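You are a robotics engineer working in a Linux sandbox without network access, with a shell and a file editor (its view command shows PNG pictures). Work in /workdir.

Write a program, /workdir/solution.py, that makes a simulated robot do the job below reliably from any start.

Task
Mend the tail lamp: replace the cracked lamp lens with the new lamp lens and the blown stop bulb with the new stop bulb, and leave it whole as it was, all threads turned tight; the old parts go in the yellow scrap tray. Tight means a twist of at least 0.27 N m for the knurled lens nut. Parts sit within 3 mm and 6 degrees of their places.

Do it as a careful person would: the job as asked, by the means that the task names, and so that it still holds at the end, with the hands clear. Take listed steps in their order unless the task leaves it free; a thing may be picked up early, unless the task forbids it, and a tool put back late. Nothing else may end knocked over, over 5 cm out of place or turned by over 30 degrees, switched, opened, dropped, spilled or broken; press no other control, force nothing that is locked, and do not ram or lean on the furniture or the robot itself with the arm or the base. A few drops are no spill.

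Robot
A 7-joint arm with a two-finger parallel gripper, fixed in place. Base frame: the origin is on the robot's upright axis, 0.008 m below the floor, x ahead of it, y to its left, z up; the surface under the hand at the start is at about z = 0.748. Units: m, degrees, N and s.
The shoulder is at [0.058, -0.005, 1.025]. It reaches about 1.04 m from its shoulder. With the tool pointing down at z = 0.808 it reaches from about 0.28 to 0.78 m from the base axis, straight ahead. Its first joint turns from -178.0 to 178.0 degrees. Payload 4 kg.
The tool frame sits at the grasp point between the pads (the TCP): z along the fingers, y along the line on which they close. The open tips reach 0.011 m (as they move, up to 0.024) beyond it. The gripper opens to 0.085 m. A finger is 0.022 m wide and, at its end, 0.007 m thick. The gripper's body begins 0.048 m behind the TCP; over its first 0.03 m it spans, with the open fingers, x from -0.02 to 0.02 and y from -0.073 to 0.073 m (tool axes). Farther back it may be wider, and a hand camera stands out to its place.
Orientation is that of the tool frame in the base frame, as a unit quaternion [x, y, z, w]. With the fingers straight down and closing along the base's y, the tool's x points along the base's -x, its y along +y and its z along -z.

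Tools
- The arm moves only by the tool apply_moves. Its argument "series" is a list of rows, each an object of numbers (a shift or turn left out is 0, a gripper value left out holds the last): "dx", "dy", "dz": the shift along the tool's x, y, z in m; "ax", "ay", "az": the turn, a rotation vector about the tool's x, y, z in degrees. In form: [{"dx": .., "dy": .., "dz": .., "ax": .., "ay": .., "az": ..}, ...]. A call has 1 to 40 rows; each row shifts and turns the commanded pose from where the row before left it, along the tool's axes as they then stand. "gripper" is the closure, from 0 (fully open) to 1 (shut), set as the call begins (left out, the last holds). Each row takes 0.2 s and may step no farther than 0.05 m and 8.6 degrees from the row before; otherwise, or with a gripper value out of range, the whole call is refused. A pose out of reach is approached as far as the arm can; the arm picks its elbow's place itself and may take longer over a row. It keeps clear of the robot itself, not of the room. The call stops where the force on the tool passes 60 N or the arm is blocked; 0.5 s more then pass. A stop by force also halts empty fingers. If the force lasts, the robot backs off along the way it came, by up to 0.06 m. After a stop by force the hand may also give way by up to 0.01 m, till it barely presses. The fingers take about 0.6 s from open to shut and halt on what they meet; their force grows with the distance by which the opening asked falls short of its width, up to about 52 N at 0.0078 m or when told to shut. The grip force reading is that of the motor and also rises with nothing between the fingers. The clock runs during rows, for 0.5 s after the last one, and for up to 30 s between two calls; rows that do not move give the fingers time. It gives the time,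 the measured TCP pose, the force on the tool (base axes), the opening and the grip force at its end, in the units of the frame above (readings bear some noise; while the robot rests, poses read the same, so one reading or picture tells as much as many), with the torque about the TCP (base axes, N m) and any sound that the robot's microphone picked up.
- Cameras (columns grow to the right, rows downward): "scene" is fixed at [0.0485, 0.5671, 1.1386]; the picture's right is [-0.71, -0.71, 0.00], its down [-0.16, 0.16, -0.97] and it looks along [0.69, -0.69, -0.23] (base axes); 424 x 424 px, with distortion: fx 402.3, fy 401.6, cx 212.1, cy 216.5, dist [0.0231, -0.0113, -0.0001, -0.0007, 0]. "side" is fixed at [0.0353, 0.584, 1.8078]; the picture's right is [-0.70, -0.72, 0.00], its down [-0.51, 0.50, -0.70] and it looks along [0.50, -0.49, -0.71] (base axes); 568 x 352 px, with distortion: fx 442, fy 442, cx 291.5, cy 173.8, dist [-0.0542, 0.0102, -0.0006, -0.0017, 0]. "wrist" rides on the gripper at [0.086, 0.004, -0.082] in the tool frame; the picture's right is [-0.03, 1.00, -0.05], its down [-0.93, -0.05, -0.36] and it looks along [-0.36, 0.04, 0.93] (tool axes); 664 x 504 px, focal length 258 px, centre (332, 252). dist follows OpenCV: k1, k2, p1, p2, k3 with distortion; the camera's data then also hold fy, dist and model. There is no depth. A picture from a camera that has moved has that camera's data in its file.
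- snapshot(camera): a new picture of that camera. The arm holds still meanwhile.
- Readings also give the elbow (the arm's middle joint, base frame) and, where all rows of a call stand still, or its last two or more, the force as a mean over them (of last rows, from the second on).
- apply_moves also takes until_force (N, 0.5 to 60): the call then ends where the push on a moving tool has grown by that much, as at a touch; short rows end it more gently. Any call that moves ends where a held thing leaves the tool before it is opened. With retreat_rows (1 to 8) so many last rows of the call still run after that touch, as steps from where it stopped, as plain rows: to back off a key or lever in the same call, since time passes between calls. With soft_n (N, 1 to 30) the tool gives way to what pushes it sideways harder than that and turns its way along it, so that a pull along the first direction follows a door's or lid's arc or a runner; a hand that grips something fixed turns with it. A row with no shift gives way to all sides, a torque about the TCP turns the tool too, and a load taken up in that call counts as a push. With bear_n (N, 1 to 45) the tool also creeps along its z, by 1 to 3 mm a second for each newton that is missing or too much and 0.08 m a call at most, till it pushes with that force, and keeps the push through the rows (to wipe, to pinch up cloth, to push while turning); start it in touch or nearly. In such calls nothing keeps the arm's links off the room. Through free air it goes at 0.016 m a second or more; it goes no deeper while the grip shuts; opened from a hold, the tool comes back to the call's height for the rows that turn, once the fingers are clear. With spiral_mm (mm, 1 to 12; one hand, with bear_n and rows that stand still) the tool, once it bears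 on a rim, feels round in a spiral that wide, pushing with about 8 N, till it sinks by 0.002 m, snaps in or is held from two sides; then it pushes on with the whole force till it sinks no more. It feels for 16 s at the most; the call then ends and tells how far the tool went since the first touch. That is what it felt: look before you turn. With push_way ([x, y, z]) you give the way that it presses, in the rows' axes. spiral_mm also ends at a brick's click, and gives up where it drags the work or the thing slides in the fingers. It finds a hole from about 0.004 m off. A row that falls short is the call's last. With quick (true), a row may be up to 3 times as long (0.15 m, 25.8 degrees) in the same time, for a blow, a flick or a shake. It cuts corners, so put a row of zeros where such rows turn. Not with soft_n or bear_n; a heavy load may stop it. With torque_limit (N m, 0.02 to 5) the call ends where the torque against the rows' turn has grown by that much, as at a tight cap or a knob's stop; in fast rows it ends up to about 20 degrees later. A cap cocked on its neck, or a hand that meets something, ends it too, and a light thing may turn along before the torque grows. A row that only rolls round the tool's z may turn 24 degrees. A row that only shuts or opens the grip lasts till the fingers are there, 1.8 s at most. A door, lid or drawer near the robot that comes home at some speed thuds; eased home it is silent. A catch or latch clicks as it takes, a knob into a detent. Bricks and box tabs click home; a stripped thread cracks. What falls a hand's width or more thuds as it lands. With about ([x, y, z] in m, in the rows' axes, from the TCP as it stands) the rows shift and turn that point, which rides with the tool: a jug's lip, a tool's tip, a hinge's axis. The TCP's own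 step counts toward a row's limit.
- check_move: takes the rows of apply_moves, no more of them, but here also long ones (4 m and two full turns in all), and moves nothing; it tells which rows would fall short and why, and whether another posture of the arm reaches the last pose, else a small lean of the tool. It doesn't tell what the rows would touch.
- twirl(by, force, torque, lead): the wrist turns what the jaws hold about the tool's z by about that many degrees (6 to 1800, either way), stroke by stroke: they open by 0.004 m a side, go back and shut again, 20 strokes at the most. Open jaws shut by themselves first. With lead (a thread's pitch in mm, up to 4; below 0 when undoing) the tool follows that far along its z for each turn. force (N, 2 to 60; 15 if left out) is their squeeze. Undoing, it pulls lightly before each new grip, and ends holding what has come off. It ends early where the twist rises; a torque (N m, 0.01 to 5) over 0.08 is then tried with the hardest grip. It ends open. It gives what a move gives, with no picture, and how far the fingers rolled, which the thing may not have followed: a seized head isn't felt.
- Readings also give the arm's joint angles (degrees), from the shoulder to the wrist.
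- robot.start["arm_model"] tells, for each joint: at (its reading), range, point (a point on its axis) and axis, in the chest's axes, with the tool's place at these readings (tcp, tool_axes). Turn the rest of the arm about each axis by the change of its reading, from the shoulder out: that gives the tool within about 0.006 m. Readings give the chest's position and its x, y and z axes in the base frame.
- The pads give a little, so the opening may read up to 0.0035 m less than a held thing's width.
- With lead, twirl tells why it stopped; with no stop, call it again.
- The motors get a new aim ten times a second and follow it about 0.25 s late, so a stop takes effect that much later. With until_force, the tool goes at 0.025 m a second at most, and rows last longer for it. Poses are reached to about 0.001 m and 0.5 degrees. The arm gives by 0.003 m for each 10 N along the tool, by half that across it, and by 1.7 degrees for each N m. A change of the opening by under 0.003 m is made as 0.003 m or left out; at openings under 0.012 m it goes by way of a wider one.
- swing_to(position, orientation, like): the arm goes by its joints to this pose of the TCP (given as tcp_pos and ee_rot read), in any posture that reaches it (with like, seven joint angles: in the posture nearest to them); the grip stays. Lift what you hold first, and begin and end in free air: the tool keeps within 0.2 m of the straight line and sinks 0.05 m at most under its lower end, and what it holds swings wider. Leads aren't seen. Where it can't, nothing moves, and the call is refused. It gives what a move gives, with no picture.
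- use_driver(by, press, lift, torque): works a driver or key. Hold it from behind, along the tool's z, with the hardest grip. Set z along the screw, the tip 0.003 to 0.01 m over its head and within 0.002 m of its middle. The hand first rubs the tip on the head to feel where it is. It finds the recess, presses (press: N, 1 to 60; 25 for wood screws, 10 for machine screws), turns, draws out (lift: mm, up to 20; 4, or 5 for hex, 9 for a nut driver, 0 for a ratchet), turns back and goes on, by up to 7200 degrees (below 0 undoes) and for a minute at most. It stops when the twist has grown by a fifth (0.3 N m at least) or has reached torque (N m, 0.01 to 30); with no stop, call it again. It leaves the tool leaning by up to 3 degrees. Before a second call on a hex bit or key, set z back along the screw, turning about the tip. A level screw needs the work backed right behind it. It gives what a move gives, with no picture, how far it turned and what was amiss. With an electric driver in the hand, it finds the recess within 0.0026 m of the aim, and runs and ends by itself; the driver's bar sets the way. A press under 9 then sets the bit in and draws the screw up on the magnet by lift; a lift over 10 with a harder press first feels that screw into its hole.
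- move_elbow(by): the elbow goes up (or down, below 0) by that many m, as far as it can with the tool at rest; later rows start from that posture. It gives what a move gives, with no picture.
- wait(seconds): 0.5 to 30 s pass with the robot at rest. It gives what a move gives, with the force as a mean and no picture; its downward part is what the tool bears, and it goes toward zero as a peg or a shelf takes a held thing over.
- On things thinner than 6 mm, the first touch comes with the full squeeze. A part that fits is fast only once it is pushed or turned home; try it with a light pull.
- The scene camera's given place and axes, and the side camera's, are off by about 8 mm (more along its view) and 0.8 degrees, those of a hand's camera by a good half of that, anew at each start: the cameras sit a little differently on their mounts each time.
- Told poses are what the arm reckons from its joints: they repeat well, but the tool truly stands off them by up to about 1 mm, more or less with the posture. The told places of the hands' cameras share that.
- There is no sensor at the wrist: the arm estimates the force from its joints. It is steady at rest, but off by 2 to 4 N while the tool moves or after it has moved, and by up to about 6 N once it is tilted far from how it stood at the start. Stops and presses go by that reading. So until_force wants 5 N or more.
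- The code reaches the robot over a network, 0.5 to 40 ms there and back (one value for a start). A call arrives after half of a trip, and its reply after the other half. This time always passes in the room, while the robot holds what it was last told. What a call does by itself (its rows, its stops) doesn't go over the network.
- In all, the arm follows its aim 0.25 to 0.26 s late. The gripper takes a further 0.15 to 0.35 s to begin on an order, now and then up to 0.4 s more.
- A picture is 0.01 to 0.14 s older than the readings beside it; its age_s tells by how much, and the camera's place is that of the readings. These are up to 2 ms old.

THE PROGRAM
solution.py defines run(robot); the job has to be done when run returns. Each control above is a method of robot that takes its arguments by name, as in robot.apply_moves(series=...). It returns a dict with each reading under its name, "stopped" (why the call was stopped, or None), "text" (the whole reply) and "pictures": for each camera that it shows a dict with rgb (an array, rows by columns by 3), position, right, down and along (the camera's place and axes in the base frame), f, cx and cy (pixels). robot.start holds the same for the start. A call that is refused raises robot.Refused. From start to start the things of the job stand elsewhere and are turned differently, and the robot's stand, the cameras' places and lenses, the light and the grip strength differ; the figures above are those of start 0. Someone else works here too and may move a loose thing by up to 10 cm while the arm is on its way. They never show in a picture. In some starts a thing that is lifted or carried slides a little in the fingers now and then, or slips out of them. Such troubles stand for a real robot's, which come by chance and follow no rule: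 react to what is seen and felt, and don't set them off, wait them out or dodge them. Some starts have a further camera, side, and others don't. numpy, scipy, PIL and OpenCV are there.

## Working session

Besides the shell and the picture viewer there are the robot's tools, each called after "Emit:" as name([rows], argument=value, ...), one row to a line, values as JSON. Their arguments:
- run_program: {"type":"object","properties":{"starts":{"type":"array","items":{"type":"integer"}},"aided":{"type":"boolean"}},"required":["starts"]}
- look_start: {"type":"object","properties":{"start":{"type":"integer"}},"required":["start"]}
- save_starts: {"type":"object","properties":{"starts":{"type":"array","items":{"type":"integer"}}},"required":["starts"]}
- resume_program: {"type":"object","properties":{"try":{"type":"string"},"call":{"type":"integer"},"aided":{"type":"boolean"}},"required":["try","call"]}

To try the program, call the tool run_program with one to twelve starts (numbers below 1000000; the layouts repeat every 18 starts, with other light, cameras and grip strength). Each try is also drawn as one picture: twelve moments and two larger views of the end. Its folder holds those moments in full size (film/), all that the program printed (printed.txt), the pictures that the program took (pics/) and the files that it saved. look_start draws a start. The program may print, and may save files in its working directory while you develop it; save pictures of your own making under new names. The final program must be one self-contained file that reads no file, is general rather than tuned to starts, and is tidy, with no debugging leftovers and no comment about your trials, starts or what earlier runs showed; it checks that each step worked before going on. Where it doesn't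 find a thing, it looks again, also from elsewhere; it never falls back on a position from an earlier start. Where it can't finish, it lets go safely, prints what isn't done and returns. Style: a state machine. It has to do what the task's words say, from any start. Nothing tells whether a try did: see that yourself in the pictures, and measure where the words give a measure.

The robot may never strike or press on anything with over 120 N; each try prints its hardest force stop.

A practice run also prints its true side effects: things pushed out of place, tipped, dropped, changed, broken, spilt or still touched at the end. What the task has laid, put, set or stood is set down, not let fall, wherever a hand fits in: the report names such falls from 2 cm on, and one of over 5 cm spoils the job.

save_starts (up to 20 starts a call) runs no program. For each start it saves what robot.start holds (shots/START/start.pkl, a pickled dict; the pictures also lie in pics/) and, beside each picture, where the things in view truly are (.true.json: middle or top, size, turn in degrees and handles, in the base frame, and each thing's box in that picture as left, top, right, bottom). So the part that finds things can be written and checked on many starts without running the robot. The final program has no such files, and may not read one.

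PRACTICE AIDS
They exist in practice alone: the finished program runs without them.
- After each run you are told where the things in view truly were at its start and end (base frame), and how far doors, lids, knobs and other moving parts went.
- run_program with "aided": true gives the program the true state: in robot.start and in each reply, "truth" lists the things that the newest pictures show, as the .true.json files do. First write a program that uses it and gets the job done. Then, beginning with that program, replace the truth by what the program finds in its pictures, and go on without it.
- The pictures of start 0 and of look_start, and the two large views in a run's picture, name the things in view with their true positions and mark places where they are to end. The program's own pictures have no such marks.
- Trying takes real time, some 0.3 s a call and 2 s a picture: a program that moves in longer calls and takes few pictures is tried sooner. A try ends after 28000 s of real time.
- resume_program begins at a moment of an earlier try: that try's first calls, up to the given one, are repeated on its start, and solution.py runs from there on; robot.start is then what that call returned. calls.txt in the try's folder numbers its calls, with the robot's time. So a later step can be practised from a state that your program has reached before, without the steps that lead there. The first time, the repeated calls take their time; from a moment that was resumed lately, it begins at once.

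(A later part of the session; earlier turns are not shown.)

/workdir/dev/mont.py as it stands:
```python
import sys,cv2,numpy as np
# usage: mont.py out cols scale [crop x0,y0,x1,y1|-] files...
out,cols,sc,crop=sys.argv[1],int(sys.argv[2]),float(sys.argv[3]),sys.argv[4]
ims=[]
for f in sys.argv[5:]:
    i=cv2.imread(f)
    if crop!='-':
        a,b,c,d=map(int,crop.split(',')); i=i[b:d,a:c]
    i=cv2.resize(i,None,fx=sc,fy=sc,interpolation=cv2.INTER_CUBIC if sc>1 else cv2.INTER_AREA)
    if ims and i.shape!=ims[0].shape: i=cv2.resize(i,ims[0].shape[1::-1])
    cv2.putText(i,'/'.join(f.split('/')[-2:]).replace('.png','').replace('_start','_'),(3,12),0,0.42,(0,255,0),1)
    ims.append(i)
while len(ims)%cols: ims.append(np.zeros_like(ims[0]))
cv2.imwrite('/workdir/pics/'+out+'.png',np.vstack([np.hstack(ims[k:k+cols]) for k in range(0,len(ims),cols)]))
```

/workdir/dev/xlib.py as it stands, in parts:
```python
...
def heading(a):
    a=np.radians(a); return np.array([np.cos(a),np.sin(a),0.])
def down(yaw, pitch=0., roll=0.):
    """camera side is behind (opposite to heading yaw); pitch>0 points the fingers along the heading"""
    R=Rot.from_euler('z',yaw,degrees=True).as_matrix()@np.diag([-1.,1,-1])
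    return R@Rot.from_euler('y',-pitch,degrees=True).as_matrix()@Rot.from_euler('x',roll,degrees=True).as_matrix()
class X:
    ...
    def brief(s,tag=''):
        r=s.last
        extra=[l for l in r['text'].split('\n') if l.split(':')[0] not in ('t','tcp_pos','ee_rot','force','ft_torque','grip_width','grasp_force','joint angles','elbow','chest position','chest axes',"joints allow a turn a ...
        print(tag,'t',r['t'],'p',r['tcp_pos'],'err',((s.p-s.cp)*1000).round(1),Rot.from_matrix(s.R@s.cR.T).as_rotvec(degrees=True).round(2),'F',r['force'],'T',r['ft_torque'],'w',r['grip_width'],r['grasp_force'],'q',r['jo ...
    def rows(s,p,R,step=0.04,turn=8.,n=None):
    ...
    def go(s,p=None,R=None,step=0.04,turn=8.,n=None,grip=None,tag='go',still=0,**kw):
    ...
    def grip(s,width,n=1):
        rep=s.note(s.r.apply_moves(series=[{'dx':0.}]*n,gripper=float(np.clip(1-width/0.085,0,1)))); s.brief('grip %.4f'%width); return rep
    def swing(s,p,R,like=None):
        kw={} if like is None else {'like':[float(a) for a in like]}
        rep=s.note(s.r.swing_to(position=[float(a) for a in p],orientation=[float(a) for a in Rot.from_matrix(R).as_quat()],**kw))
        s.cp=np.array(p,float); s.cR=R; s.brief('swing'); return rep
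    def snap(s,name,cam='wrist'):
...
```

Emit:
run_program(starts=[0], aided=true)

```text
start 0: the program ran to its end; ended at 216 s after 28 calls; force stops 0; side effects: lamp nut is still touched; picture: runs/004_start0/film.png
truly, at the start (base frame, m): new lamp lens middle [0.73, 0.198, 0.773], turned 142.0 degrees; new stop bulb middle [0.535, -0.002, 0.759], turned -139.0 degrees; knurled lens nut middle [0.713, -0.003, 0.84], turned -76.0 degrees; cracked lamp lens middle [0.713, -0.003, 0.806], turned -76.0 degrees; yellow scrap tray top [0.796, -0.263, 0.753], turned -80.0 degrees; bulb holder block middle [0.62, 0.277, 0.772], turned -122.0 degrees
truly, at the end (base frame, m): new lamp lens middle [0.73, 0.198, 0.773], turned 142.0 degrees; new stop bulb middle [0.535, -0.002, 0.759], turned -139.0 degrees; knurled lens nut middle [0.712, -0.003, 0.9], turned 159.0 degrees; cracked lamp lens middle [0.713, -0.003, 0.806], turned -76.0 degrees; yellow scrap tray top [0.796, -0.263, 0.753], turned -80.0 degrees; leaflet middle [0.941, 0.146, 0.88], turned -76.0 degrees; yellow scrap tray middle [0.796, -0.263, 0.764], turned -80.0 degrees; bulb holder block middle [0.62, 0.277, 0.772], turned -122.0 degrees
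4, 106.4] None ['mean force: [-0.43, -0.18, 0.0]']
go t 12.7 p [0.7131, -0.0025, 0.8919] err [0.1 0.5 0.9] [-0.09  0.07 -0.03] F [-0.7, 0.9, 1.1] T [-0.14, -0.13, -0.01] w 0.0456 0.1 q [2.2, 55.1, 7.1, 46.6, -5.7, 78.6, 107.0] None []
go t 14.0 p [0.7132, -0.0026, 0.8584] err [ 0.2  0.4 -0.6] [-0.18  0.14 -0.03] F [-0.2, 0.3, 1.1] T [-0.07, -0.02, 0.13] w 0.0456 0.1 q [2.2, 56.7, 6.7, 49.5, -5.6, 74.2, 107.1] None []
t: 77.6
tcp_pos: [0.7131, -0.0028, 0.8609]
ee_rot: [0.137, 0.991, 0.0, 0.003]
force: [-1.5, 0.8, 0.5]
mean force: [-1.46, 0.83, 0.46]
ft_torque: [-0.15, -0.19, 0.13]
grip_width: 0.036
grasp_force: 0.2
joint angles: [-8.1, 58.1, -21.8, 49.6, 19.1, 74.7, 155.3]
elbow: [0.412, -0.056, 1.249]
chest position: [-0.0, -0.0, 1.0248]
chest axes: [[1.0, 0.0, 0.0], [0.0, 1.0, 0.0], [0.0, 0.0, 1.0]]
fingers rolled: -601.0
strokes: 5
{'name': 'knurled lens nut', 'centre': [0.713, -0.003, 0.841], 'size': [0.024, 0.024, 0.018], 'yaw': 148.0, 'tilt': 0, 'foot_top_z': [0.832, 0.851]}
t: 147.4
tcp_pos: [0.7129, -0.0027, 0.8635]
ee_rot: [0.051, 0.999, 0.006, 0.004]
force: [0.2, -0.1, 0.0]
mean force: [0.22, -0.1, -0.06]
ft_torque: [-0.02, 0.03, 0.06]
grip_width: 0.0347
grasp_force: 0.0
joint angles: [-11.2, 59.1, -30.1, 49.6, 25.7, 75.9, 162.3]
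elbow: [0.4121, -0.076, 1.243]
chest position: [-0.0, -0.0, 1.0248]
chest axes: [[1.0, 0.0, 0.0], [0.0, 1.0, 0.0], [0.0, 0.0, 1.0]]
fingers rolled: -730.0
strokes: 5
{'name': 'knurled lens nut', 'centre': [0.713, -0.003, 0.843], 'size': [0.024, 0.024, 0.018], 'yaw': 159.0, 'tilt': 0, 'foot_top_z': [0.834, 0.853]}
t: 215.5
tcp_pos: [0.7115, -0.0027, 0.8704]
ee_rot: [0.052, 0.999, 0.008, 0.0]
force: [-0.1, 0.8, -0.2]
ft_torque: [-0.16, 0.0, 0.05]
grip_width: 0.0227
grasp_force: 51.4
joint angles: [-11.6, 59.3, -31.8, 48.4, 26.8, 77.8, 162.0]
elbow: [0.4119, -0.0779, 1.242]
chest position: [-0.0, -0.0, 1.0248]
chest axes: [[1.0, 0.0, 0.0], [0.0, 1.0, 0.0], [0.0, 0.0, 1.0]]
fingers rolled: -720.0
strokes: 5
stopped: it has come off its thread and is still held
{'name': 'knurled lens nut', 'centre': [0.713, -0.003, 0.85], 'size': [0.024, 0.024, 0.018], 'yaw': 159.0, 'tilt': 2, 'foot_top_z': [0.84, 0.859]}
go t 216.4 p [0.7115, -0.0028, 0.9211] err [ 0.  -0.1  0.7] [0. 0. 0.] F [0.2, -0.4, -0.9] T [0.01, 0.12, 0.11] w 0.0227 52.2 q [-10.7, 57.2, -32.3, 42.9, 25.9, 84.8, 163.5] None []
{'name': 'knurled lens nut', 'centre': [0.712, -0.003, 0.9], 'size': [0.024, 0.024, 0.018], 'yaw': 159.0, 'tilt': 2, 'foot_top_z': [0.89, 0.91]}
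```

```bash
cd /workdir/runs/004_start0; head -9 printed.txt; python3 ../../dev/mont.py a 3 1 - x_a0.png x_g0.png x_a1.png x_a2.png x_t2.png x_a3.png; tail -5 calls.txt
```

```text
swing t 3.5 p [0.7133, -0.0028, 0.9894] err [ 0.3  0.2 -0.6] [-0.18  0.14 -0.03] F [0.3, -0.6, 1.1] T [0.02, 0.14, 0.18] w 0.0851 0.1 q [1.8, 54.0, 8.1, 31.1, -6.4, 95.2, 106.5] None []
grip 0.0600 t 4.7 p [0.7134, -0.0027, 0.9904] err [0.4 0.3 0.4] [-0.18  0.14 -0.03] F [-0.5, -0.2, 0.1] T [-0.03, 0.06, 0.07] w 0.0605 0.1 q [1.7, 54.0, 8.1, 30.9, -6.4, 95.4, 106.4] None ['mean force: [-0.34, -0.28, 0.33]']
grip 0.0400 t 5.8 p [0.7134, -0.0027, 0.9905] err [0.4 0.3 0.5] [-0.18  0.14 -0.03] F [-0.5, -0.2, 0.0] T [-0.03, 0.06, 0.08] w 0.0403 0.0 q [1.7, 54.0, 8.1, 30.9, -6.4, 95.4, 106.4] None ['mean force: [-0.44, -0.19, 0.03]']
grip 0.0300 t 6.8 p [0.7134, -0.0027, 0.9905] err [0.4 0.3 0.5] [-0.18  0.14 -0.03] F [-0.4, -0.2, 0.0] T [-0.02, 0.08, 0.08] w 0.0304 0.0 q [1.7, 54.0, 8.1, 30.9, -6.4, 95.4, 106.4] None ['mean force: [-0.44, -0.16, 0.04]']
grip 0.0200 t 7.9 p [0.7134, -0.0027, 0.9905] err [0.4 0.3 0.5] [-0.09  0.07 -0.03] F [-0.5, -0.2, 0.0] T [-0.04, 0.07, 0.07] w 0.0203 0.1 q [1.7, 54.0, 8.1, 30.9, -6.4, 95.4, 106.4] None ['mean force: [-0.44, -0.18, 0.02]']
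grip 0.0100 t 9.1 p [0.7134, -0.0027, 0.9905] err [0.4 0.3 0.5] [-0.18  0.14 -0.03] F [-0.4, -0.1, 0.0] T [-0.04, 0.07, 0.09] w 0.0104 0.1 q [1.7, 54.0, 8.1, 30.9, -6.4, 95.4, 106.4] None ['mean force: [-0.45, -0.2, 0.0]']
grip 0.0000 t 10.2 p [0.7134, -0.0027, 0.9905] err [0.4 0.3 0.5] [-0.18  0.14 -0.03] F [-0.4, -0.2, 0.0] T [-0.02, 0.06, 0.09] w 0.0 38.3 q [1.7, 54.0, 8.1, 30.9, -6.4, 95.4, 106.4] None ['mean force: [-0.44, -0.19, 0.0]']
grip 0.0450 t 11.6 p [0.7134, -0.0027, 0.9905] err [0.4 0.3 0.5] [-0.18  0.14 -0.03] F [-0.4, -0.2, 0.0] T [-0.05, 0.07, 0.09] w 0.0456 0.0 q [1.7, 54.0, 8.1, 30.9, -6.4, 95.4, 106.4] None ['mean force: [-0.43, -0.18, 0.0]']
go t 12.7 p [0.7131, -0.0025, 0.8919] err [0.1 0.5 0.9] [-0.09  0.07 -0.03] F [-0.7, 0.9, 1.1] T [-0.14, -0.13, -0.01] w 0.0456 0.1 q [2.2, 55.1, 7.1, 46.6, -5.7, 78.6, 107.0] None []
24 215.5 s twirl
25 215.5 s snapshot
26 216.4 s apply_moves
27 216.4 s snapshot
28 216.5 s snapshot
```

View /workdir/pics/a.png

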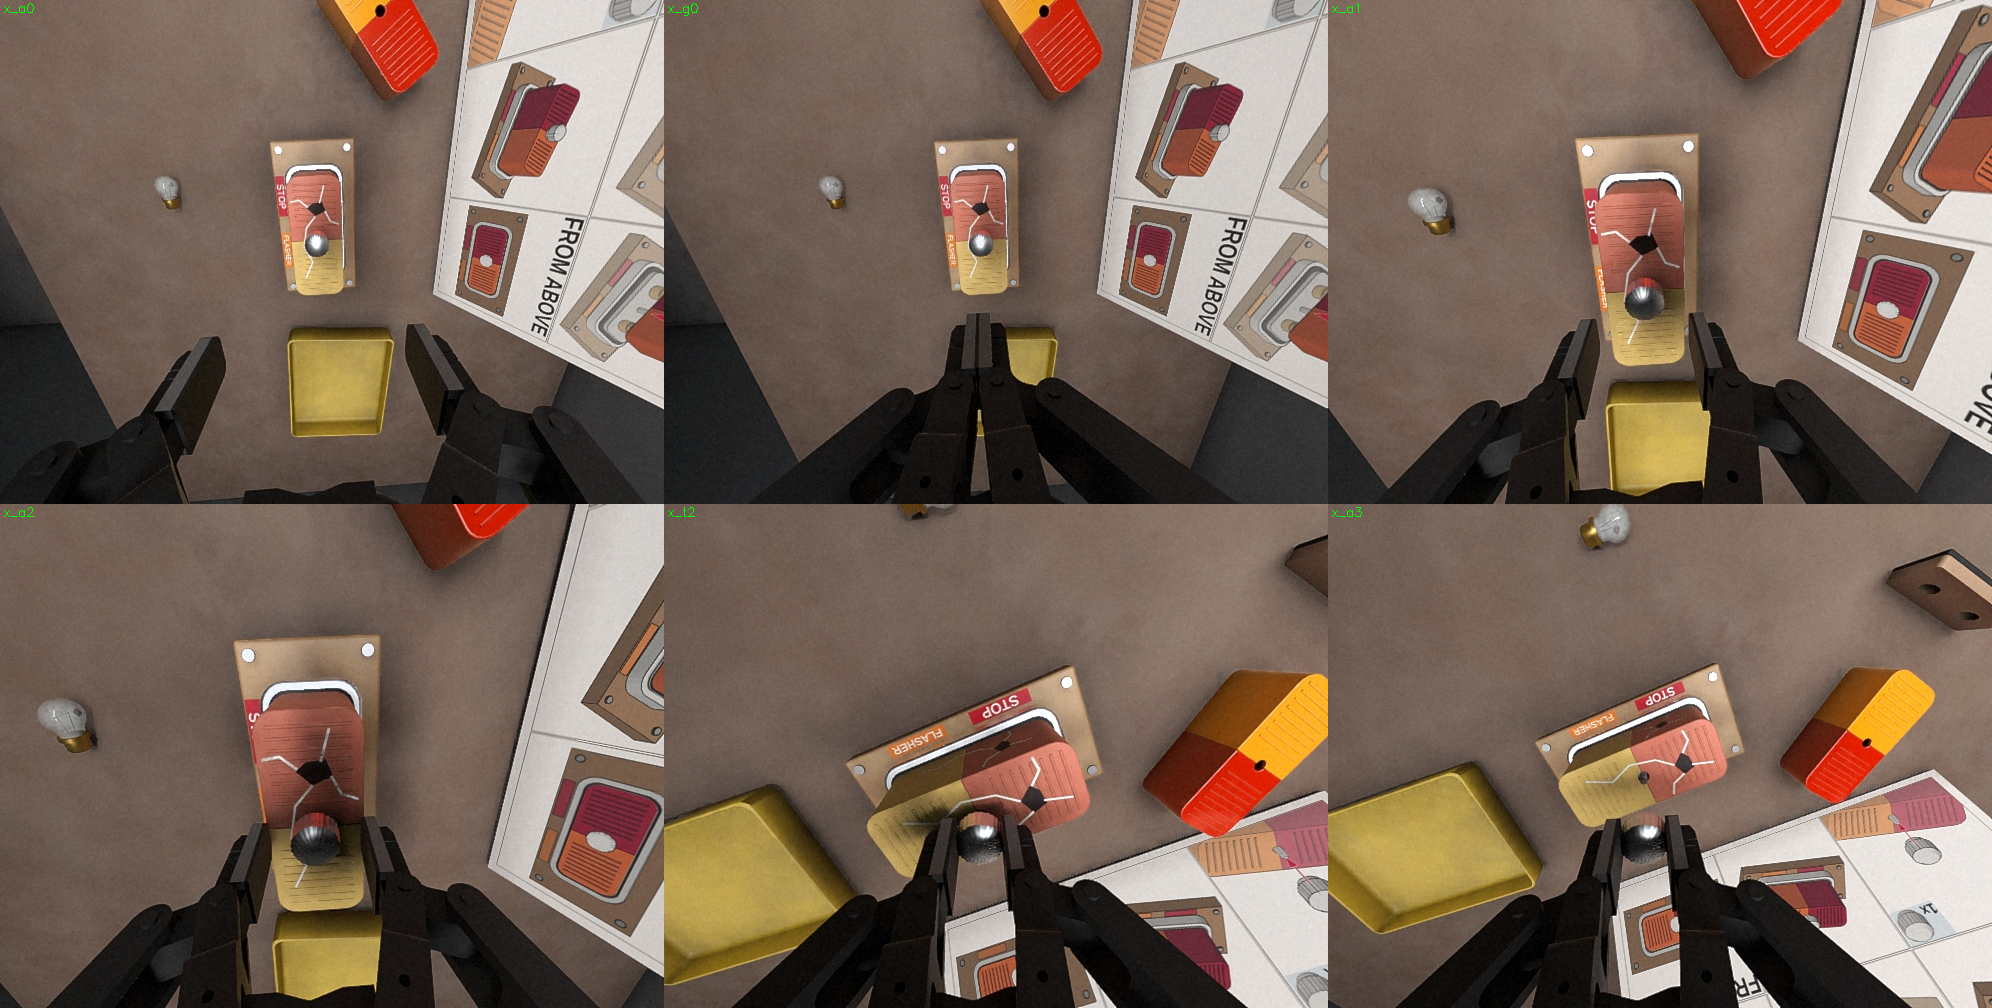

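```bash
cd /workdir; cat > dev/e3.py <<'E'
def run(robot):
    x=X(robot)
    T=x.truth
    yaw=14; top=0.831; table=0.748
    f=heading(yaw); l=heading(yaw+90); c=np.array([0.713,-0.003,0])
    x.swing(c+0.95*Z,down(yaw-90),like=[0,50,0,50,0,80,104])
    park=c-0.12*f-0.12*l
    x.go(park+0.95*Z); x.go(park+(table+0.05)*Z)
    x.go(park+(table+0.02)*Z,step=0.003,until_force=6)
    x.grip(0.045); x.go(park+0.85*Z); x.snap('park'); print(T['knurled lens nut'])
    x.go(park+0.92*Z,grip=0.08); x.go(c+0.92*Z); x.snap('b0')
    x.go(c+0.87*Z); x.snap('b1')
    x.go(c+(top-0.005)*Z,step=0.01)
    x.grip(0.048); x.snap('b2')
    for k in range(5): x.go(x.cp+0.002*Z)
    x.go(x.cp+0.08*Z,step=0.01); x.snap('b3'); x.snap('b3s','scene'); print(T)
    tr=np.array([0.796,-0.263,0]); 
    q=tr-0.035*heading(10)+0.02*heading(100)
    x.go(q+0.88*Z,down(-80,25))
    x.go(q+0.88*Z-0.04*f,down(-80,0)); 
    x.go(c-0.25*l-0.22*f+0.88*Z,down(-80,0)); 
    x.go(c-0.25*l-0.22*f+0.81*Z); 
    x.go(x.cp-0.03*Z,step=0.003,until_force=6)
    x.grip(0.08); x.go(x.cp+0.14*Z)
    x.go(c+0.92*Z,down(yaw-90)); x.snap('c0')
    x.go(c+0.87*Z); x.snap('c1')
    x.go(c+0.87*Z-0.05*l); x.snap('c2')
    x.go(c+0.87*Z,down(yaw-30)); x.snap('c3')
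    x.go(c+0.84*Z-0.07*f,down(yaw-30,20)); x.snap('c4')
    x.go(c+0.90*Z-0.07*f,down(yaw-30,0));
    x.go(c+0.90*Z,down(yaw-90,0));
    for t in T.values(): print(t)
E
cat dev/xlib.py dev/e3.py > solution.py
```

```text
(no output)
```

Emit:
resume_program(try="004_start0", call=28, aided=true)

```text
start 0: the program ran to its end; ended at 261 s after 42 calls; force stops 0; side effects: none; picture: runs/005_start0/film.png
truly, at the start (base frame, m): new lamp lens middle [0.73, 0.198, 0.773], turned 142.0 degrees; new stop bulb middle [0.535, -0.002, 0.759], turned -139.0 degrees; knurled lens nut middle [0.713, -0.003, 0.84], turned -76.0 degrees; cracked lamp lens middle [0.713, -0.003, 0.806], turned -76.0 degrees; yellow scrap tray top [0.796, -0.263, 0.753], turned -80.0 degrees; bulb holder block middle [0.62, 0.277, 0.772], turned -122.0 degrees
truly, at the end (base frame, m): new lamp lens middle [0.73, 0.198, 0.773], turned 142.0 degrees; new stop bulb middle [0.535, -0.002, 0.759], turned -139.0 degrees; amber flasher bulb middle [0.722, -0.036, 0.806], turned -76.0 degrees; knurled lens nut middle [0.626, -0.15, 0.758], turned 89.0 degrees; cracked lamp lens middle [0.56, -0.298, 0.773], turned -80.0 degrees; blown stop bulb middle [0.705, 0.03, 0.806], turned -76.0 degrees; yellow scrap tray top [0.796, -0.263, 0.753], turned -80.0 degrees; leaflet middle [0.941, 0.146, 0.88], turned -76.0 degrees; yellow scrap tray middle [0.796, -0.263, 0.764], turned -80.0 degrees; bulb holder block middle [0.62, 0.277, 0.772], turned -122.0 degrees
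0803 0.0 q [0.1, 54.6, 1.0, 42.6, -0.5, 83.1, 104.1] None []
go t 253.3 p [0.714, -0.0033, 0.8692] err [ 1.  -0.3 -0.8] [-0.18  0.14  0.13] F [0.9, 0.2, 1.0] T [-0.09, 0.01, 0.22] w 0.0803 0.1 q [-0.2, 56.4, 0.4, 48.1, -0.2, 75.7, 104.6] None []
go t 254.2 p [0.725, -0.052, 0.8688] err [-0.1 -0.5 -1.2] [-0.04  0.32  0.13] F [-1.5, 0.8, 0.1] T [-0.16, -0.17, 0.08] w 0.0803 0.0 q [-4.6, 59.0, 0.1, 42.5, -0.1, 78.8, 108.7] None []
go t 256.4 p [0.713, -0.0044, 0.8687] err [ 0.  -1.4 -1.3] [0.03 0.23 0.02] F [-0.5, 0.0, 0.6] T [-0.04, -0.11, 0.12] w 0.0803 0.0 q [-4.3, 57.0, -10.7, 48.0, 9.2, 75.8, 160.1] None []
go t 257.8 p [0.6451, -0.0205, 0.8391] err [ 0.  -0.6 -0.9] [-0.22 -0.09 -0.03] F [-0.3, 0.6, 0.5] T [-0.05, 0.07, 0.12] w 0.0803 0.0 q [-9.8, 40.1, -16.9, 96.3, 35.6, 30.0, 133.7] None []
go t 259.0 p [0.6453, -0.0203, 0.8991] err [ 0.2 -0.4 -0.9] [0.   0.   0.02] F [-0.8, 0.3, 0.0] T [-0.04, -0.09, 0.03] w 0.0803 0.1 q [-14.7, 47.2, -26.5, 66.9, 20.4, 70.3, 152.8] None []
go t 261.1 p [0.713, -0.003, 0.8992] err [ 0.   0.  -0.8] [-0.18  0.14 -0.1 ] F [-0.3, 0.8, 1.3] T [-0.13, 0.04, 0.16] w 0.0803 0.0 q [-4.5, 55.8, -12.5, 45.1, 10.6, 80.1, 99.4] None []
{'name': 'new lamp lens', 'centre': [0.73, 0.198, 0.773], 'size': [0.125, 0.051, 0.05], 'yaw': 142.0, 'tilt': 0, 'foot_top_z': [0.748, 0.799]}
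{'name': 'new stop bulb', 'centre': [0.535, -0.002, 0.759], 'size': [0.024, 0.024, 0.038], 'yaw': -139.0, 'tilt': 81, 'foot_top_z': [0.741, 0.776]}
{'name': 'knurled lens nut', 'centre': [0.626, -0.15, 0.758], 'size': [0.024, 0.024, 0.018], 'yaw': 89.0, 'tilt': 0, 'foot_top_z': [0.748, 0.767]}
{'name': 'cracked lamp lens', 'centre': [0.56, -0.298, 0.773], 'size': [0.125, 0.051, 0.05], 'yaw': -80.0, 'tilt': 0, 'foot_top_z': [0.748, 0.799]}
{'name': 'yellow scrap tray', 'centre': [0.796, -0.263, 0.764], 'size': [0.207, 0.155, 0.031], 'yaw': -80.0, 'tilt': 0, 'foot_top_z': [0.748, 0.78]}
{'name': 'leaflet', 'centre': [0.941, 0.146, 0.88], 'size': [0.416, 0.191, 0.263], 'yaw': -76.0, 'tilt': 0, 'foot_top_z': [0.748, 1.011]}
{'name': 'bulb holder block', 'centre': [0.62, 0.277, 0.772], 'size': [0.095, 0.047, 0.012], 'yaw': -122.0, 'tilt': 90, 'foot_top_z': [0.748, 0.796]}
{'name': 'amber flasher bulb', 'centre': [0.722, -0.036, 0.806], 'size': [0.024, 0.024, 0.038], 'yaw': -76.0, 'tilt': 0, 'foot_top_z': [0.787, 0.825]}
{'name': 'blown stop bulb', 'centre': [0.705, 0.03, 0.806], 'size': [0.024, 0.024, 0.038], 'yaw': -76.0, 'tilt': 0, 'foot_top_z': [0.787, 0.825]}
```

```bash
cd /workdir/runs/005*; cut -c1-260 printed.txt; python3 ../../dev/mont.py a 3 1 - x_park.png x_b1.png x_b3.png x_c0.png x_c1.png x_b3s.png; python3 ../../dev/mont.py b 2 3 170,100,500,380 x_c1.png x_c2.png x_c3.png x_c4.png; tail -1 calls.txt
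```

```text
swing t 220.1 p [0.713, -0.0029, 0.95] err [0.  0.1 0. ] [0.07 0.09 0.06] F [-0.1, -0.1, 0.2] T [0.01, 0.0, -0.02] w 0.0227 52.0 q [1.4, 53.7, 6.2, 39.0, -5.1, 87.6, 106.5] None []
go t 221.6 p [0.6255, -0.1477, 0.9498] err [-0.1  0.8 -0.2] [0.16 0.02 0.22] F [0.4, 0.5, 0.8] T [-0.12, -0.02, 0.01] w 0.0227 51.8 q [-12.6, 41.8, 4.7, 62.8, -3.4, 75.7, 121.1] None []
go t 222.9 p [0.6264, -0.1489, 0.7985] err [ 0.8 -0.4  0.5] [0.07 0.09 0.13] F [-0.8, -0.8, 0.5] T [0.07, -0.08, 0.08] w 0.0227 51.8 q [-12.6, 51.2, 4.6, 73.8, -4.4, 55.2, 122.0] None []
go t 225.2 p [0.626, -0.1485, 0.7816] err [ 0.4 -0.  13.6] [0.07 0.09 0.13] F [-0.5, -0.3, 1.4] T [-0.06, -0.03, 0.12] w 0.0227 51.8 q [-12.7, 52.6, 4.2, 74.4, -4.3, 53.3, 121.9] stopped in row 9: the force on the tool changed by as much as was asked; the comm
grip 0.0450 t 226.5 p [0.6261, -0.1485, 0.7816] err [0.1 0.  0. ] [0. 0. 0.] F [-0.5, -0.2, 1.2] T [-0.06, -0.05, 0.12] w 0.0448 0.1 q [-12.7, 52.6, 4.2, 74.3, -4.3, 53.3, 121.9] None ['mean force: [-0.5, -0.2, 1.28]']
go t 227.4 p [0.6245, -0.1479, 0.8502] err [-1.1  0.6  0.2] [0.07 0.09 0.  ] F [0.8, 0.9, -0.6] T [-0.25, 0.15, 0.14] w 0.0448 0.0 q [-12.9, 47.1, 3.8, 71.6, -3.3, 61.5, 121.2] None []
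{'name': 'knurled lens nut', 'centre': [0.626, -0.15, 0.758], 'size': [0.024, 0.024, 0.018], 'yaw': 89.0, 'tilt': 0, 'foot_top_z': [0.748, 0.767]}
go t 228.5 p [0.6252, -0.1483, 0.9201] err [-0.4  0.2  0.1] [0. 0. 0.] F [0.7, 0.0, 0.0] T [-0.12, -0.04, 0.11] w 0.08 0.0 q [-13.2, 43.0, 3.4, 66.0, -2.6, 71.1, 120.6] None []
go t 230.1 p [0.7127, -0.0031, 0.9198] err [-0.3 -0.1 -0.2] [-0.11  0.23 -0.16] F [-0.4, 0.4, 0.1] T [-0.04, -0.14, 0.05] w 0.08 0.0 q [1.2, 54.4, 4.6, 43.1, -3.7, 83.0, 106.0] None []
go t 231.0 p [0.7131, -0.0031, 0.8706] err [ 0.1 -0.1  0.6] [0. 0. 0.] F [-0.8, 0.0, 0.4] T [-0.06, -0.21, 0.19] w 0.08 0.1 q [1.0, 56.0, 4.0, 48.6, -3.6, 75.6, 106.2] None []
go t 232.5 p [0.713, -0.003, 0.8261] err [0.  0.  0.1] [0. 0. 0.] F [-0.6, 0.3, 0.7] T [-0.02, -0.06, 0.02] w 0.08 0.0 q [0.9, 58.4, 3.6, 51.9, -3.4, 69.9, 106.2] None []
grip 0.0480 t 233.6 p [0.7129, -0.003, 0.826] err [-0.1  0.   0. ] [0.07 0.09 0.  ] F [0.3, 0.1, 1.2] T [-0.01, 0.03, 0.0] w 0.0512 19.4 q [0.9, 58.4, 3.6, 51.9, -3.4, 69.9, 106.2] None ['mean force: [-0.12, 0.17, 0.99]']
go t 234.4 p [0.7126, -0.0032, 0.8278] err [-0.4 -0.2 -0.2] [0.07 0.09 0.  ] F [-0.8, 0.7, -0.6] T [-0.07, -0.1, -0.04] w 0.0512 19.3 q [0.9, 58.3, 3.6, 51.9, -3.4, 70.0, 106.2] None []
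go t 235.1 p [0.7126, -0.003, 0.8297] err [-0.4  0.  -0.3] [0.07 0.09 0.  ] F [-1.2, 0.5, -0.4] T [-0.04, -0.14, -0.08] w 0.0512 19.7 q [0.9, 58.2, 3.6, 51.8, -3.4, 70.3, 106.2] None []
go t 235.8 p [0.7125, -0.0031, 0.8317] err [-0.5 -0.1 -0.3] [0.07 0.09 0.  ] F [-0.6, 0.4, -0.5] T [-0.09, -0.09, -0.04] w 0.0512 19.8 q [0.9, 58.0, 3.6, 51.7, -3.4, 70.5, 106.2] None []
go t 236.5 p [0.7126, -0.0032, 0.8337] err [-0.4 -0.2 -0.3] [0.07 0.09 0.  ] F [-0.4, 0.5, -1.0] T [-0.14, -0.04, -0.07] w 0.0512 19.9 q [0.9, 57.9, 3.6, 51.5, -3.3, 70.7, 106.2] None []
go t 237.2 p [0.7126, -0.0031, 0.8356] err [-0.4 -0.1 -0.4] [0.07 0.09 0.  ] F [0.1, -0.2, -1.3] T [0.03, 0.03, -0.14] w 0.0512 20.2 q [0.9, 57.8, 3.6, 51.3, -3.3, 71.0, 106.2] None []
go t 239.3 p [0.7132, -0.0032, 0.9165] err [ 0.2 -0.2  0.5] [0. 0. 0.] F [0.2, 0.7, -1.0] T [-0.14, 0.02, -0.05] w 0.0512 19.6 q [0.6, 54.4, 3.2, 43.6, -2.7, 82.2, 105.7] None []
{'new lamp lens': {'name': 'new lamp lens', 'centre': [0.73, 0.198, 0.773], 'size': [0.125, 0.051, 0.05], 'yaw': 142.0, 'tilt': 0, 'foot_top_z': [0.748, 0.799]}, 'new stop bulb': {'name': 'new stop bulb', 'centre': [0.535, -0.002, 0.759], 'size': [0.024, 0.024
go t 241.3 p [0.7576, -0.2501, 0.8802] err [-0.5 -0.7  0.2] [ 0.08 -0.16 -0.24] F [1.2, 1.5, -0.8] T [-0.07, 0.03, -0.07] w 0.0512 19.8 q [-6.1, 63.4, 15.5, 36.8, 9.6, 71.2, 109.4] None []
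go t 242.8 p [0.7186, -0.259, 0.88] err [-0.6  0.1  0. ] [-0.16 -0.01 -0.02] F [0.1, 0.5, -0.9] T [-0.08, 0.03, 0.07] w 0.0512 19.6 q [-21.0, 69.0, 3.5, 18.4, -3.3, 92.6, 122.1] None []
go t 244.5 p [0.5595, -0.2981, 0.88] err [-0.5  0.7  0. ] [-0.06 -0.25 -0.02] F [-0.9, -0.5, -0.2] T [0.11, -0.12, 0.14] w 0.0512 19.7 q [-29.2, 44.6, 3.4, 70.7, -2.8, 64.5, 132.8] None []
go t 245.4 p [0.5604, -0.299, 0.8098] err [ 0.4 -0.2 -0.2] [-0.06 -0.25 -0.02] F [-0.2, 0.3, 0.1] T [-0.16, -0.04, 0.01] w 0.0512 19.3 q [-29.6, 49.8, 2.7, 74.4, -2.5, 55.6, 132.7] None []
go t 247.4 p [0.5598, -0.2983, 0.7976] err [-0.2  0.5 17.6] [ 0.01 -0.16 -0.02] F [-0.6, 0.7, 0.9] T [-0.19, -0.1, 0.08] w 0.0512 20.5 q [-29.7, 50.8, 2.5, 74.8, -2.4, 54.4, 132.6] stopped in row 8: the force on the tool changed by as much as was asked; the co
grip 0.0800 t 248.7 p [0.5598, -0.2983, 0.7976] err [0. 0. 0.] [0. 0. 0.] F [-0.4, 0.7, 0.5] T [-0.26, -0.15, 0.06] w 0.0803 0.1 q [-29.7, 50.8, 2.5, 74.8, -2.4, 54.4, 132.6] None ['mean force: [-0.38, 0.7, 0.57]']
go t 250.0 p [0.5595, -0.2984, 0.938] err [-0.3 -0.1  0.4] [0. 0. 0.] F [0.2, -1.1, 0.4] T [0.15, 0.0, 0.04] w 0.0803 0.0 q [-30.2, 41.7, 1.6, 65.1, -1.1, 73.1, 131.7] None []
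go t 252.3 p [0.7135, -0.003, 0.9191] err [ 0.5  0.  -0.9] [-0.29  0.37 -0.35] F [-0.8, -0.7, 1.0] T [-0.02, -0.18, 0.04] w 0.0803 0.0 q [0.1, 54.6, 1.0, 42.6, -0.5, 83.1, 104.1] None []
go t 253.3 p [0.714, -0.0033, 0.8692] err [ 1.  -0.3 -0.8] [-0.18  0.14  0.13] F [0.9, 0.2, 1.0] T [-0.09, 0.01, 0.22] w 0.0803 0.1 q [-0.2, 56.4, 0.4, 48.1, -0.2, 75.7, 104.6] None []
go t 254.2 p [0.725, -0.052, 0.8688] err [-0.1 -0.5 -1.2] [-0.04  0.32  0.13] F [-1.5, 0.8, 0.1] T [-0.16, -0.17, 0.08] w 0.0803 0.0 q [-4.6, 59.0, 0.1, 42.5, -0.1, 78.8, 108.7] None []
go t 256.4 p [0.713, -0.0044, 0.8687] err [ 0.  -1.4 -1.3] [0.03 0.23 0.02] F [-0.5, 0.0, 0.6] T [-0.04, -0.11, 0.12] w 0.0803 0.0 q [-4.3, 57.0, -10.7, 48.0, 9.2, 75.8, 160.1] None []
go t 257.8 p [0.6451, -0.0205, 0.8391] err [ 0.  -0.6 -0.9] [-0.22 -0.09 -0.03] F [-0.3, 0.6, 0.5] T [-0.05, 0.07, 0.12] w 0.0803 0.0 q [-9.8, 40.1, -16.9, 96.3, 35.6, 30.0, 133.7] None []
go t 259.0 p [0.6453, -0.0203, 0.8991] err [ 0.2 -0.4 -0.9] [0.   0.   0.02] F [-0.8, 0.3, 0.0] T [-0.04, -0.09, 0.03] w 0.0803 0.1 q [-14.7, 47.2, -26.5, 66.9, 20.4, 70.3, 152.8] None []
go t 261.1 p [0.713, -0.003, 0.8992] err [ 0.   0.  -0.8] [-0.18  0.14 -0.1 ] F [-0.3, 0.8, 1.3] T [-0.13, 0.04, 0.16] w 0.0803 0.0 q [-4.5, 55.8, -12.5, 45.1, 10.6, 80.1, 99.4] None []
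{'name': 'new lamp lens', 'centre': [0.73, 0.198, 0.773], 'size': [0.125, 0.051, 0.05], 'yaw': 142.0, 'tilt': 0, 'foot_top_z': [0.748, 0.799]}
{'name': 'new stop bulb', 'centre': [0.535, -0.002, 0.759], 'size': [0.024, 0.024, 0.038], 'yaw': -139.0, 'tilt': 81, 'foot_top_z': [0.741, 0.776]}
{'name': 'knurled lens nut', 'centre': [0.626, -0.15, 0.758], 'size': [0.024, 0.024, 0.018], 'yaw': 89.0, 'tilt': 0, 'foot_top_z': [0.748, 0.767]}
{'name': 'cracked lamp lens', 'centre': [0.56, -0.298, 0.773], 'size': [0.125, 0.051, 0.05], 'yaw': -80.0, 'tilt': 0, 'foot_top_z': [0.748, 0.799]}
{'name': 'yellow scrap tray', 'centre': [0.796, -0.263, 0.764], 'size': [0.207, 0.155, 0.031], 'yaw': -80.0, 'tilt': 0, 'foot_top_z': [0.748, 0.78]}
{'name': 'leaflet', 'centre': [0.941, 0.146, 0.88], 'size': [0.416, 0.191, 0.263], 'yaw': -76.0, 'tilt': 0, 'foot_top_z': [0.748, 1.011]}
{'name': 'bulb holder block', 'centre': [0.62, 0.277, 0.772], 'size': [0.095, 0.047, 0.012], 'yaw': -122.0, 'tilt': 90, 'foot_top_z': [0.748, 0.796]}
{'name': 'amber flasher bulb', 'centre': [0.722, -0.036, 0.806], 'size': [0.024, 0.024, 0.038], 'yaw': -76.0, 'tilt': 0, 'foot_top_z': [0.787, 0.825]}
{'name': 'blown stop bulb', 'centre': [0.705, 0.03, 0.806], 'size': [0.024, 0.024, 0.038], 'yaw': -76.0, 'tilt': 0, 'foot_top_z': [0.787, 0.825]}
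70 261.1 s apply_moves
```

View /workdir/pics/a.png

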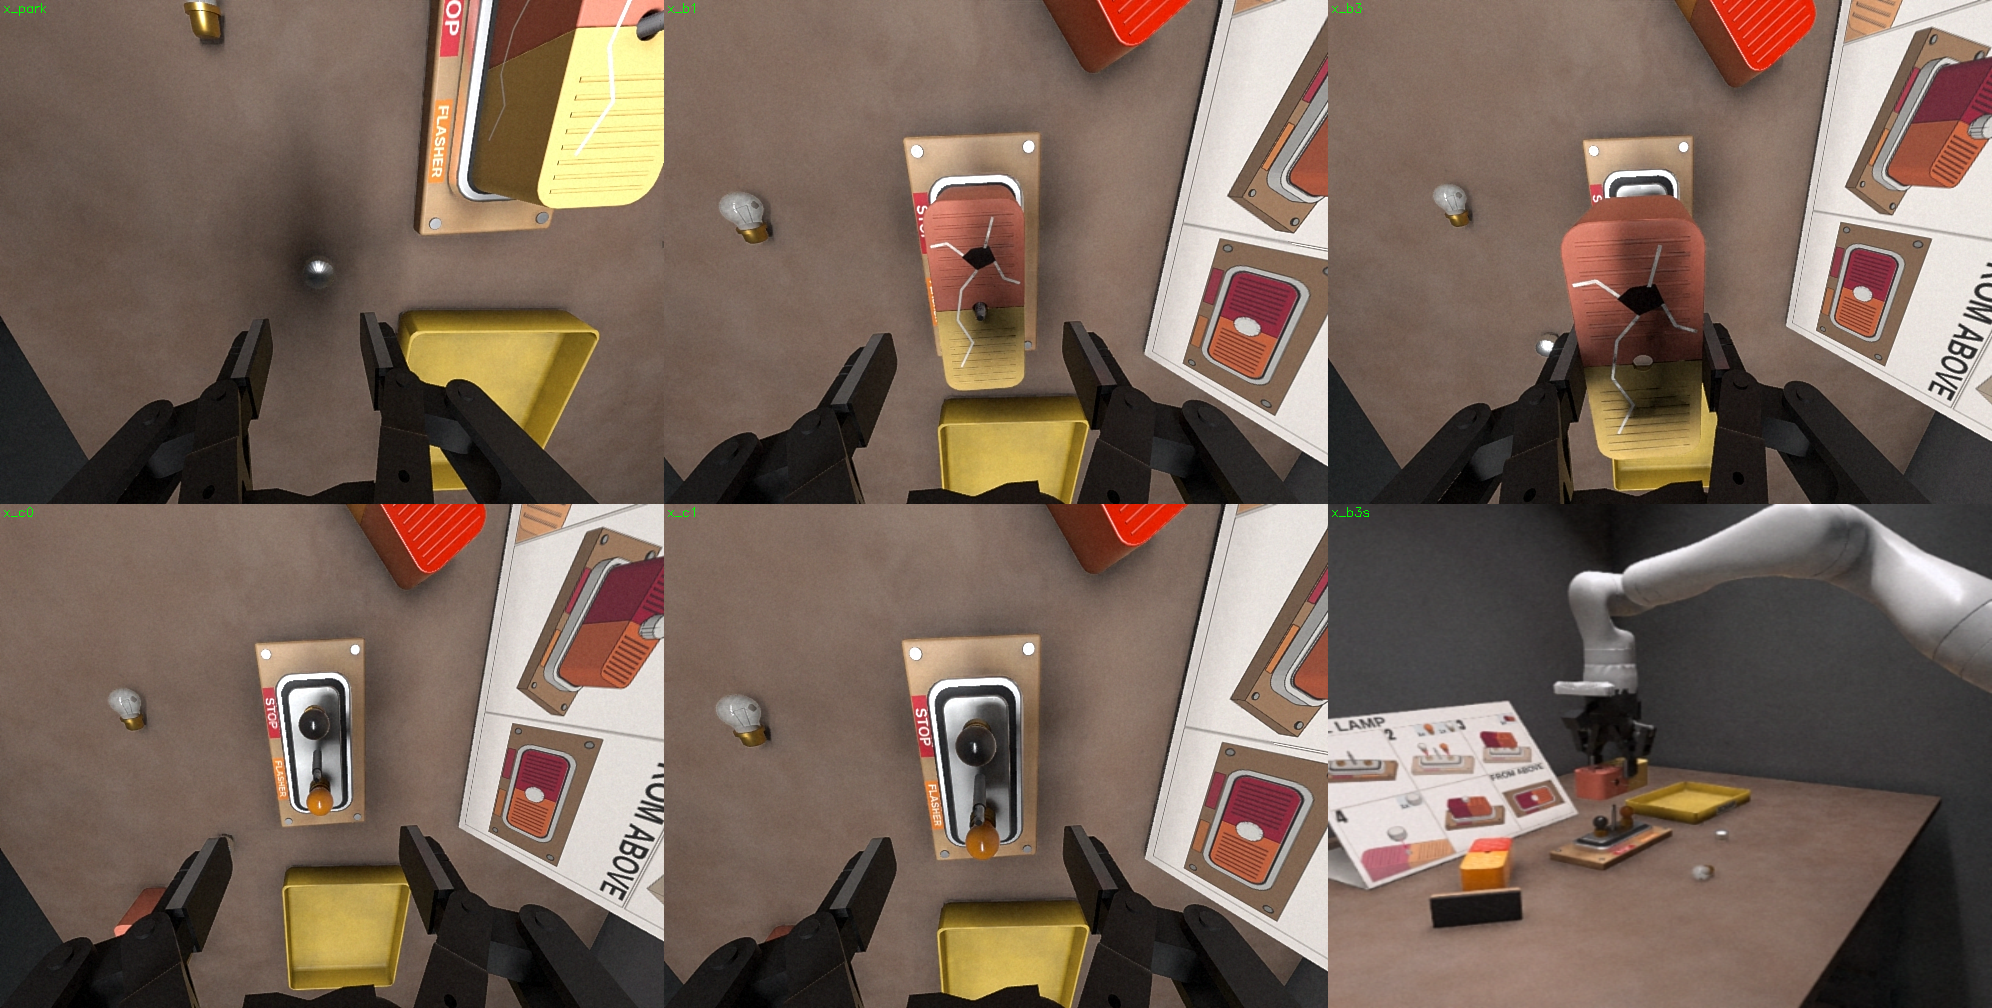

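View /workdir/pics/b.png

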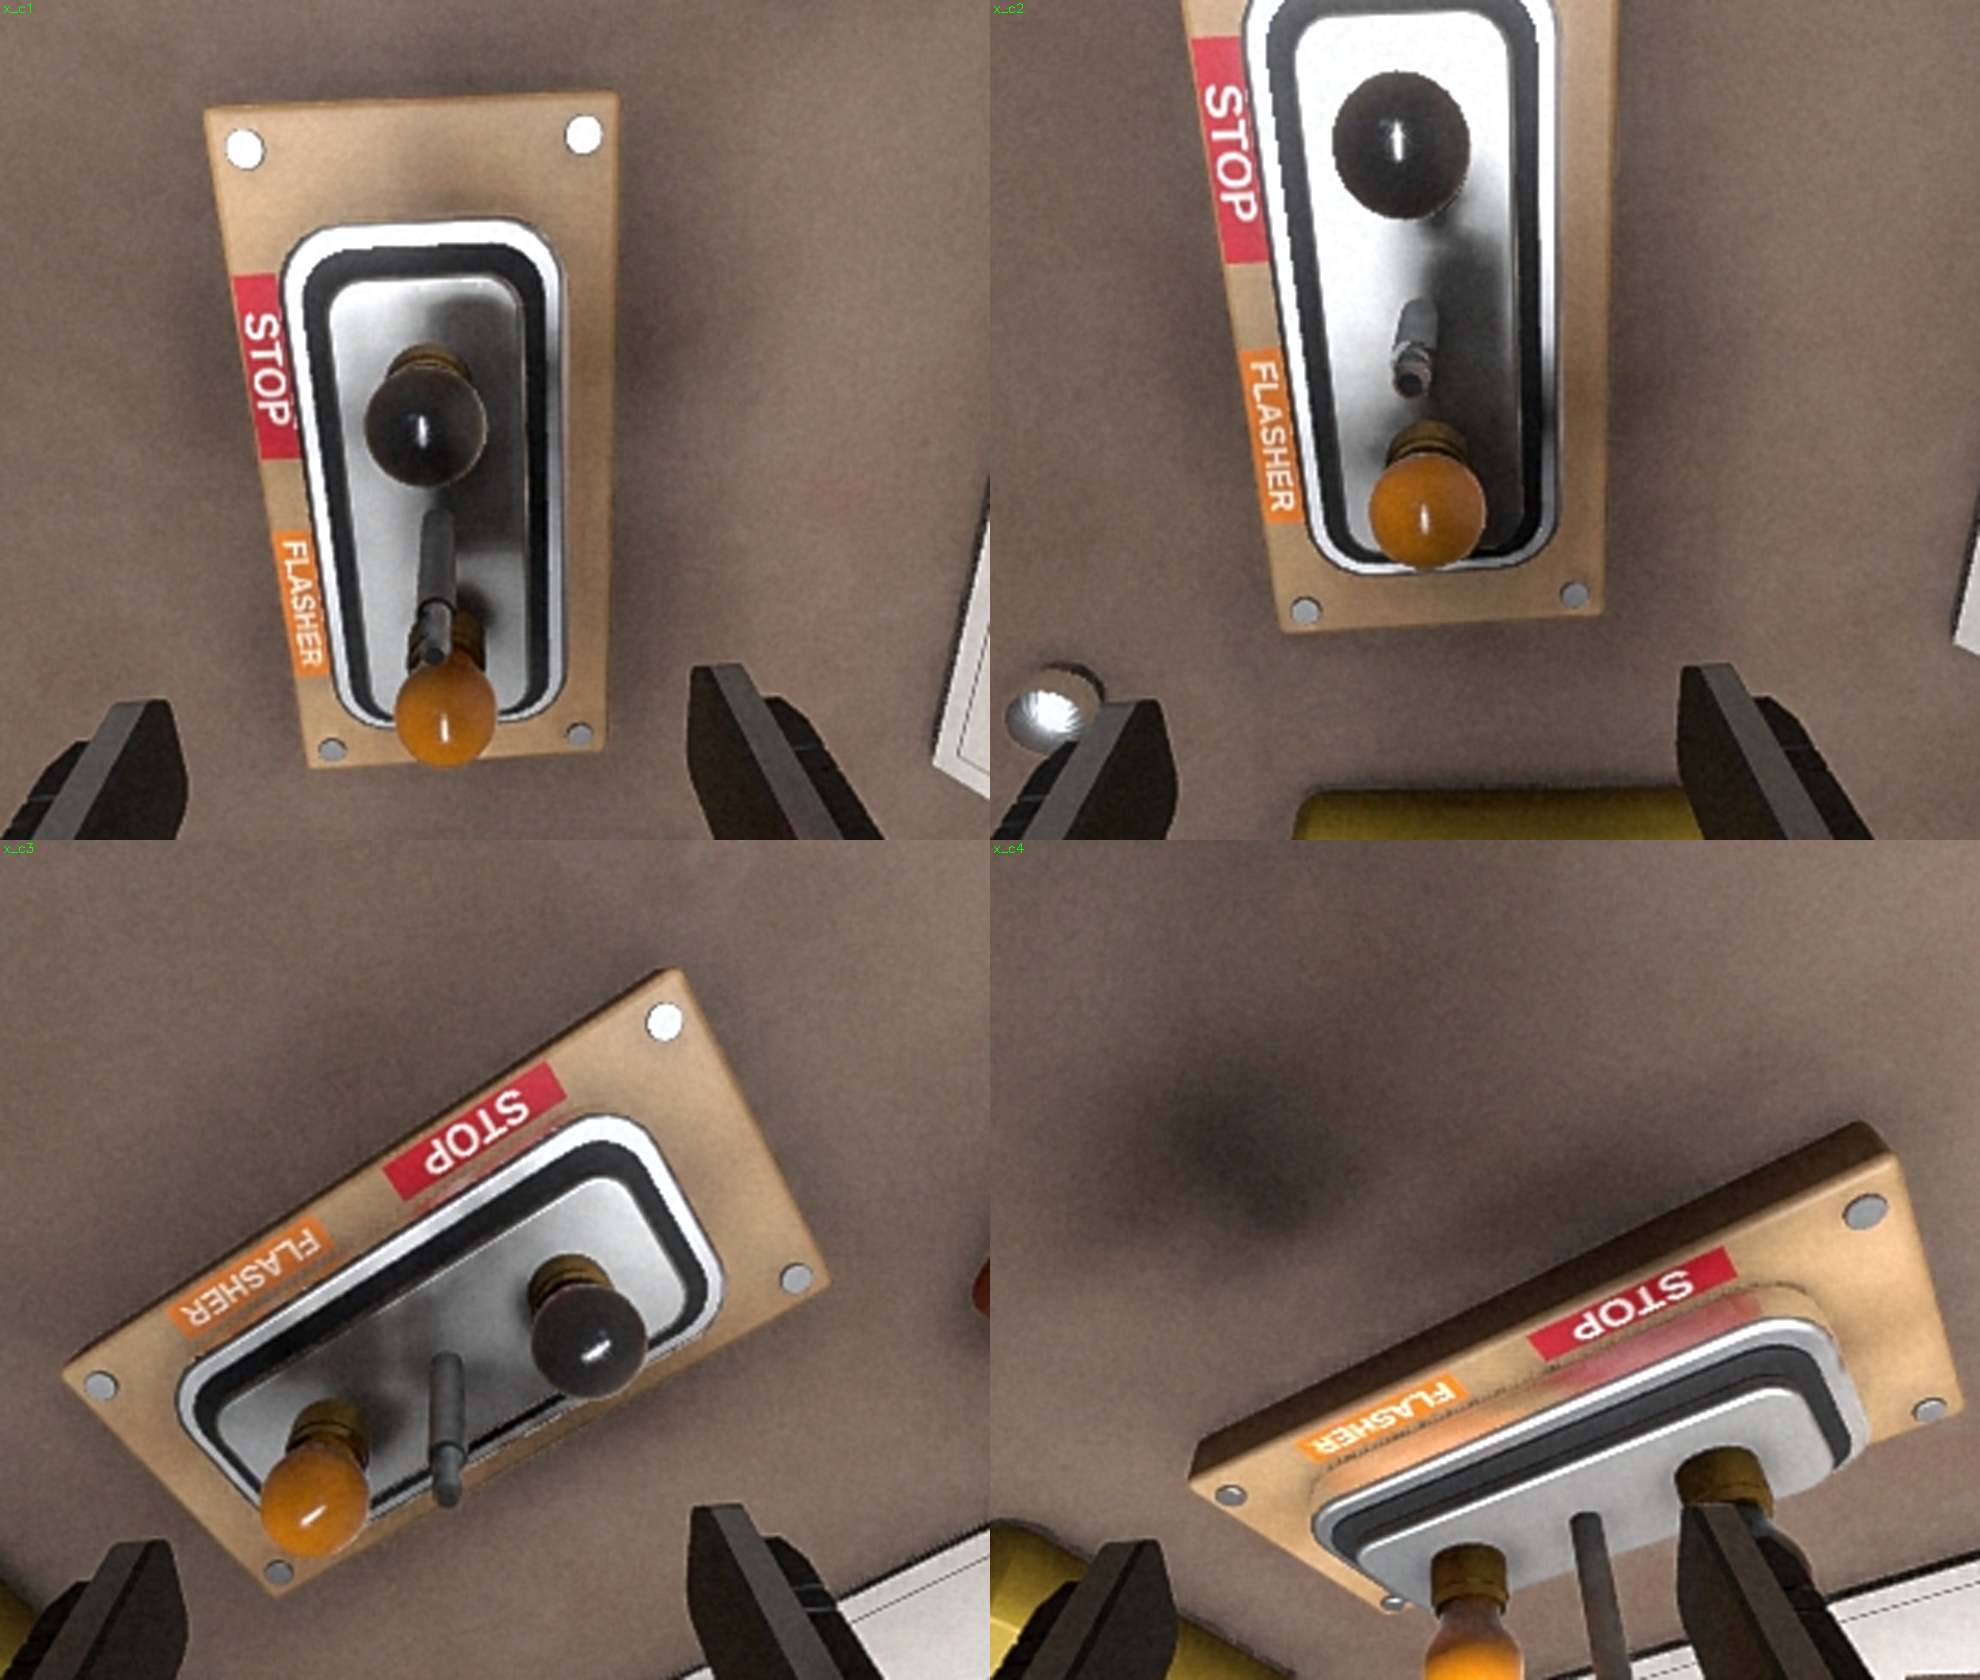

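```bash
cd /workdir/runs/005*; grep -o "stopped in row.*" printed.txt
```

```text
stopped in row 9: the force on the tool changed by as much as was asked; the commanded pose now lies on the row's line, as far along as the tool got ["stopped in row 9: the force on the tool changed by as much as was asked; the commanded pose now lies on the row's line, as far along as the tool got"]
stopped in row 8: the force on the tool changed by as much as was asked; the commanded pose now lies on the row's line, as far along as the tool got ["stopped in row 8: the force on the tool changed by as much as was asked; the commanded pose now lies on the row's line, as far along as the tool got"]
```

```bash
cd /workdir; python3 - <<'E'
s=open('dev/xlib.py').read()
s=s.replace("r['stopped'],extra)","[e[:70] for e in extra])")
open('dev/xlib.py','w').write(s)
E
cat > dev/e4.py <<'E'
def run(robot):
    x=X(robot)
    T=x.truth
    yaw=14; top=0.831; table=0.748
    f=heading(yaw); l=heading(yaw+90); c=np.array([0.7133,-0.003,0]); s=c+0.034*l
    x.go(s+0.88*Z,down(yaw-90),grip=0.045); x.snap('d0')
    x.go(s+0.824*Z,step=0.01); x.snap('d1')
    x.grip(0.021); x.snap('d2')
    for k in range(12):
        r=x.go(x.cp+0.001*Z,still=2)
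        if r['force'][2]<-22: break
    x.snap('d3'); print(T['blown stop bulb'])
    if r['force'][2]>-5:
        x.go(x.cp+0.05*Z,step=0.01); x.snap('d4'); print(T['blown stop bulb'])
        x.go(x.cp-0.06*l,step=0.01); x.snap('d5'); print(T['blown stop bulb'])
E
cat dev/xlib.py dev/e4.py > solution.py
```

```text
(no output)
```

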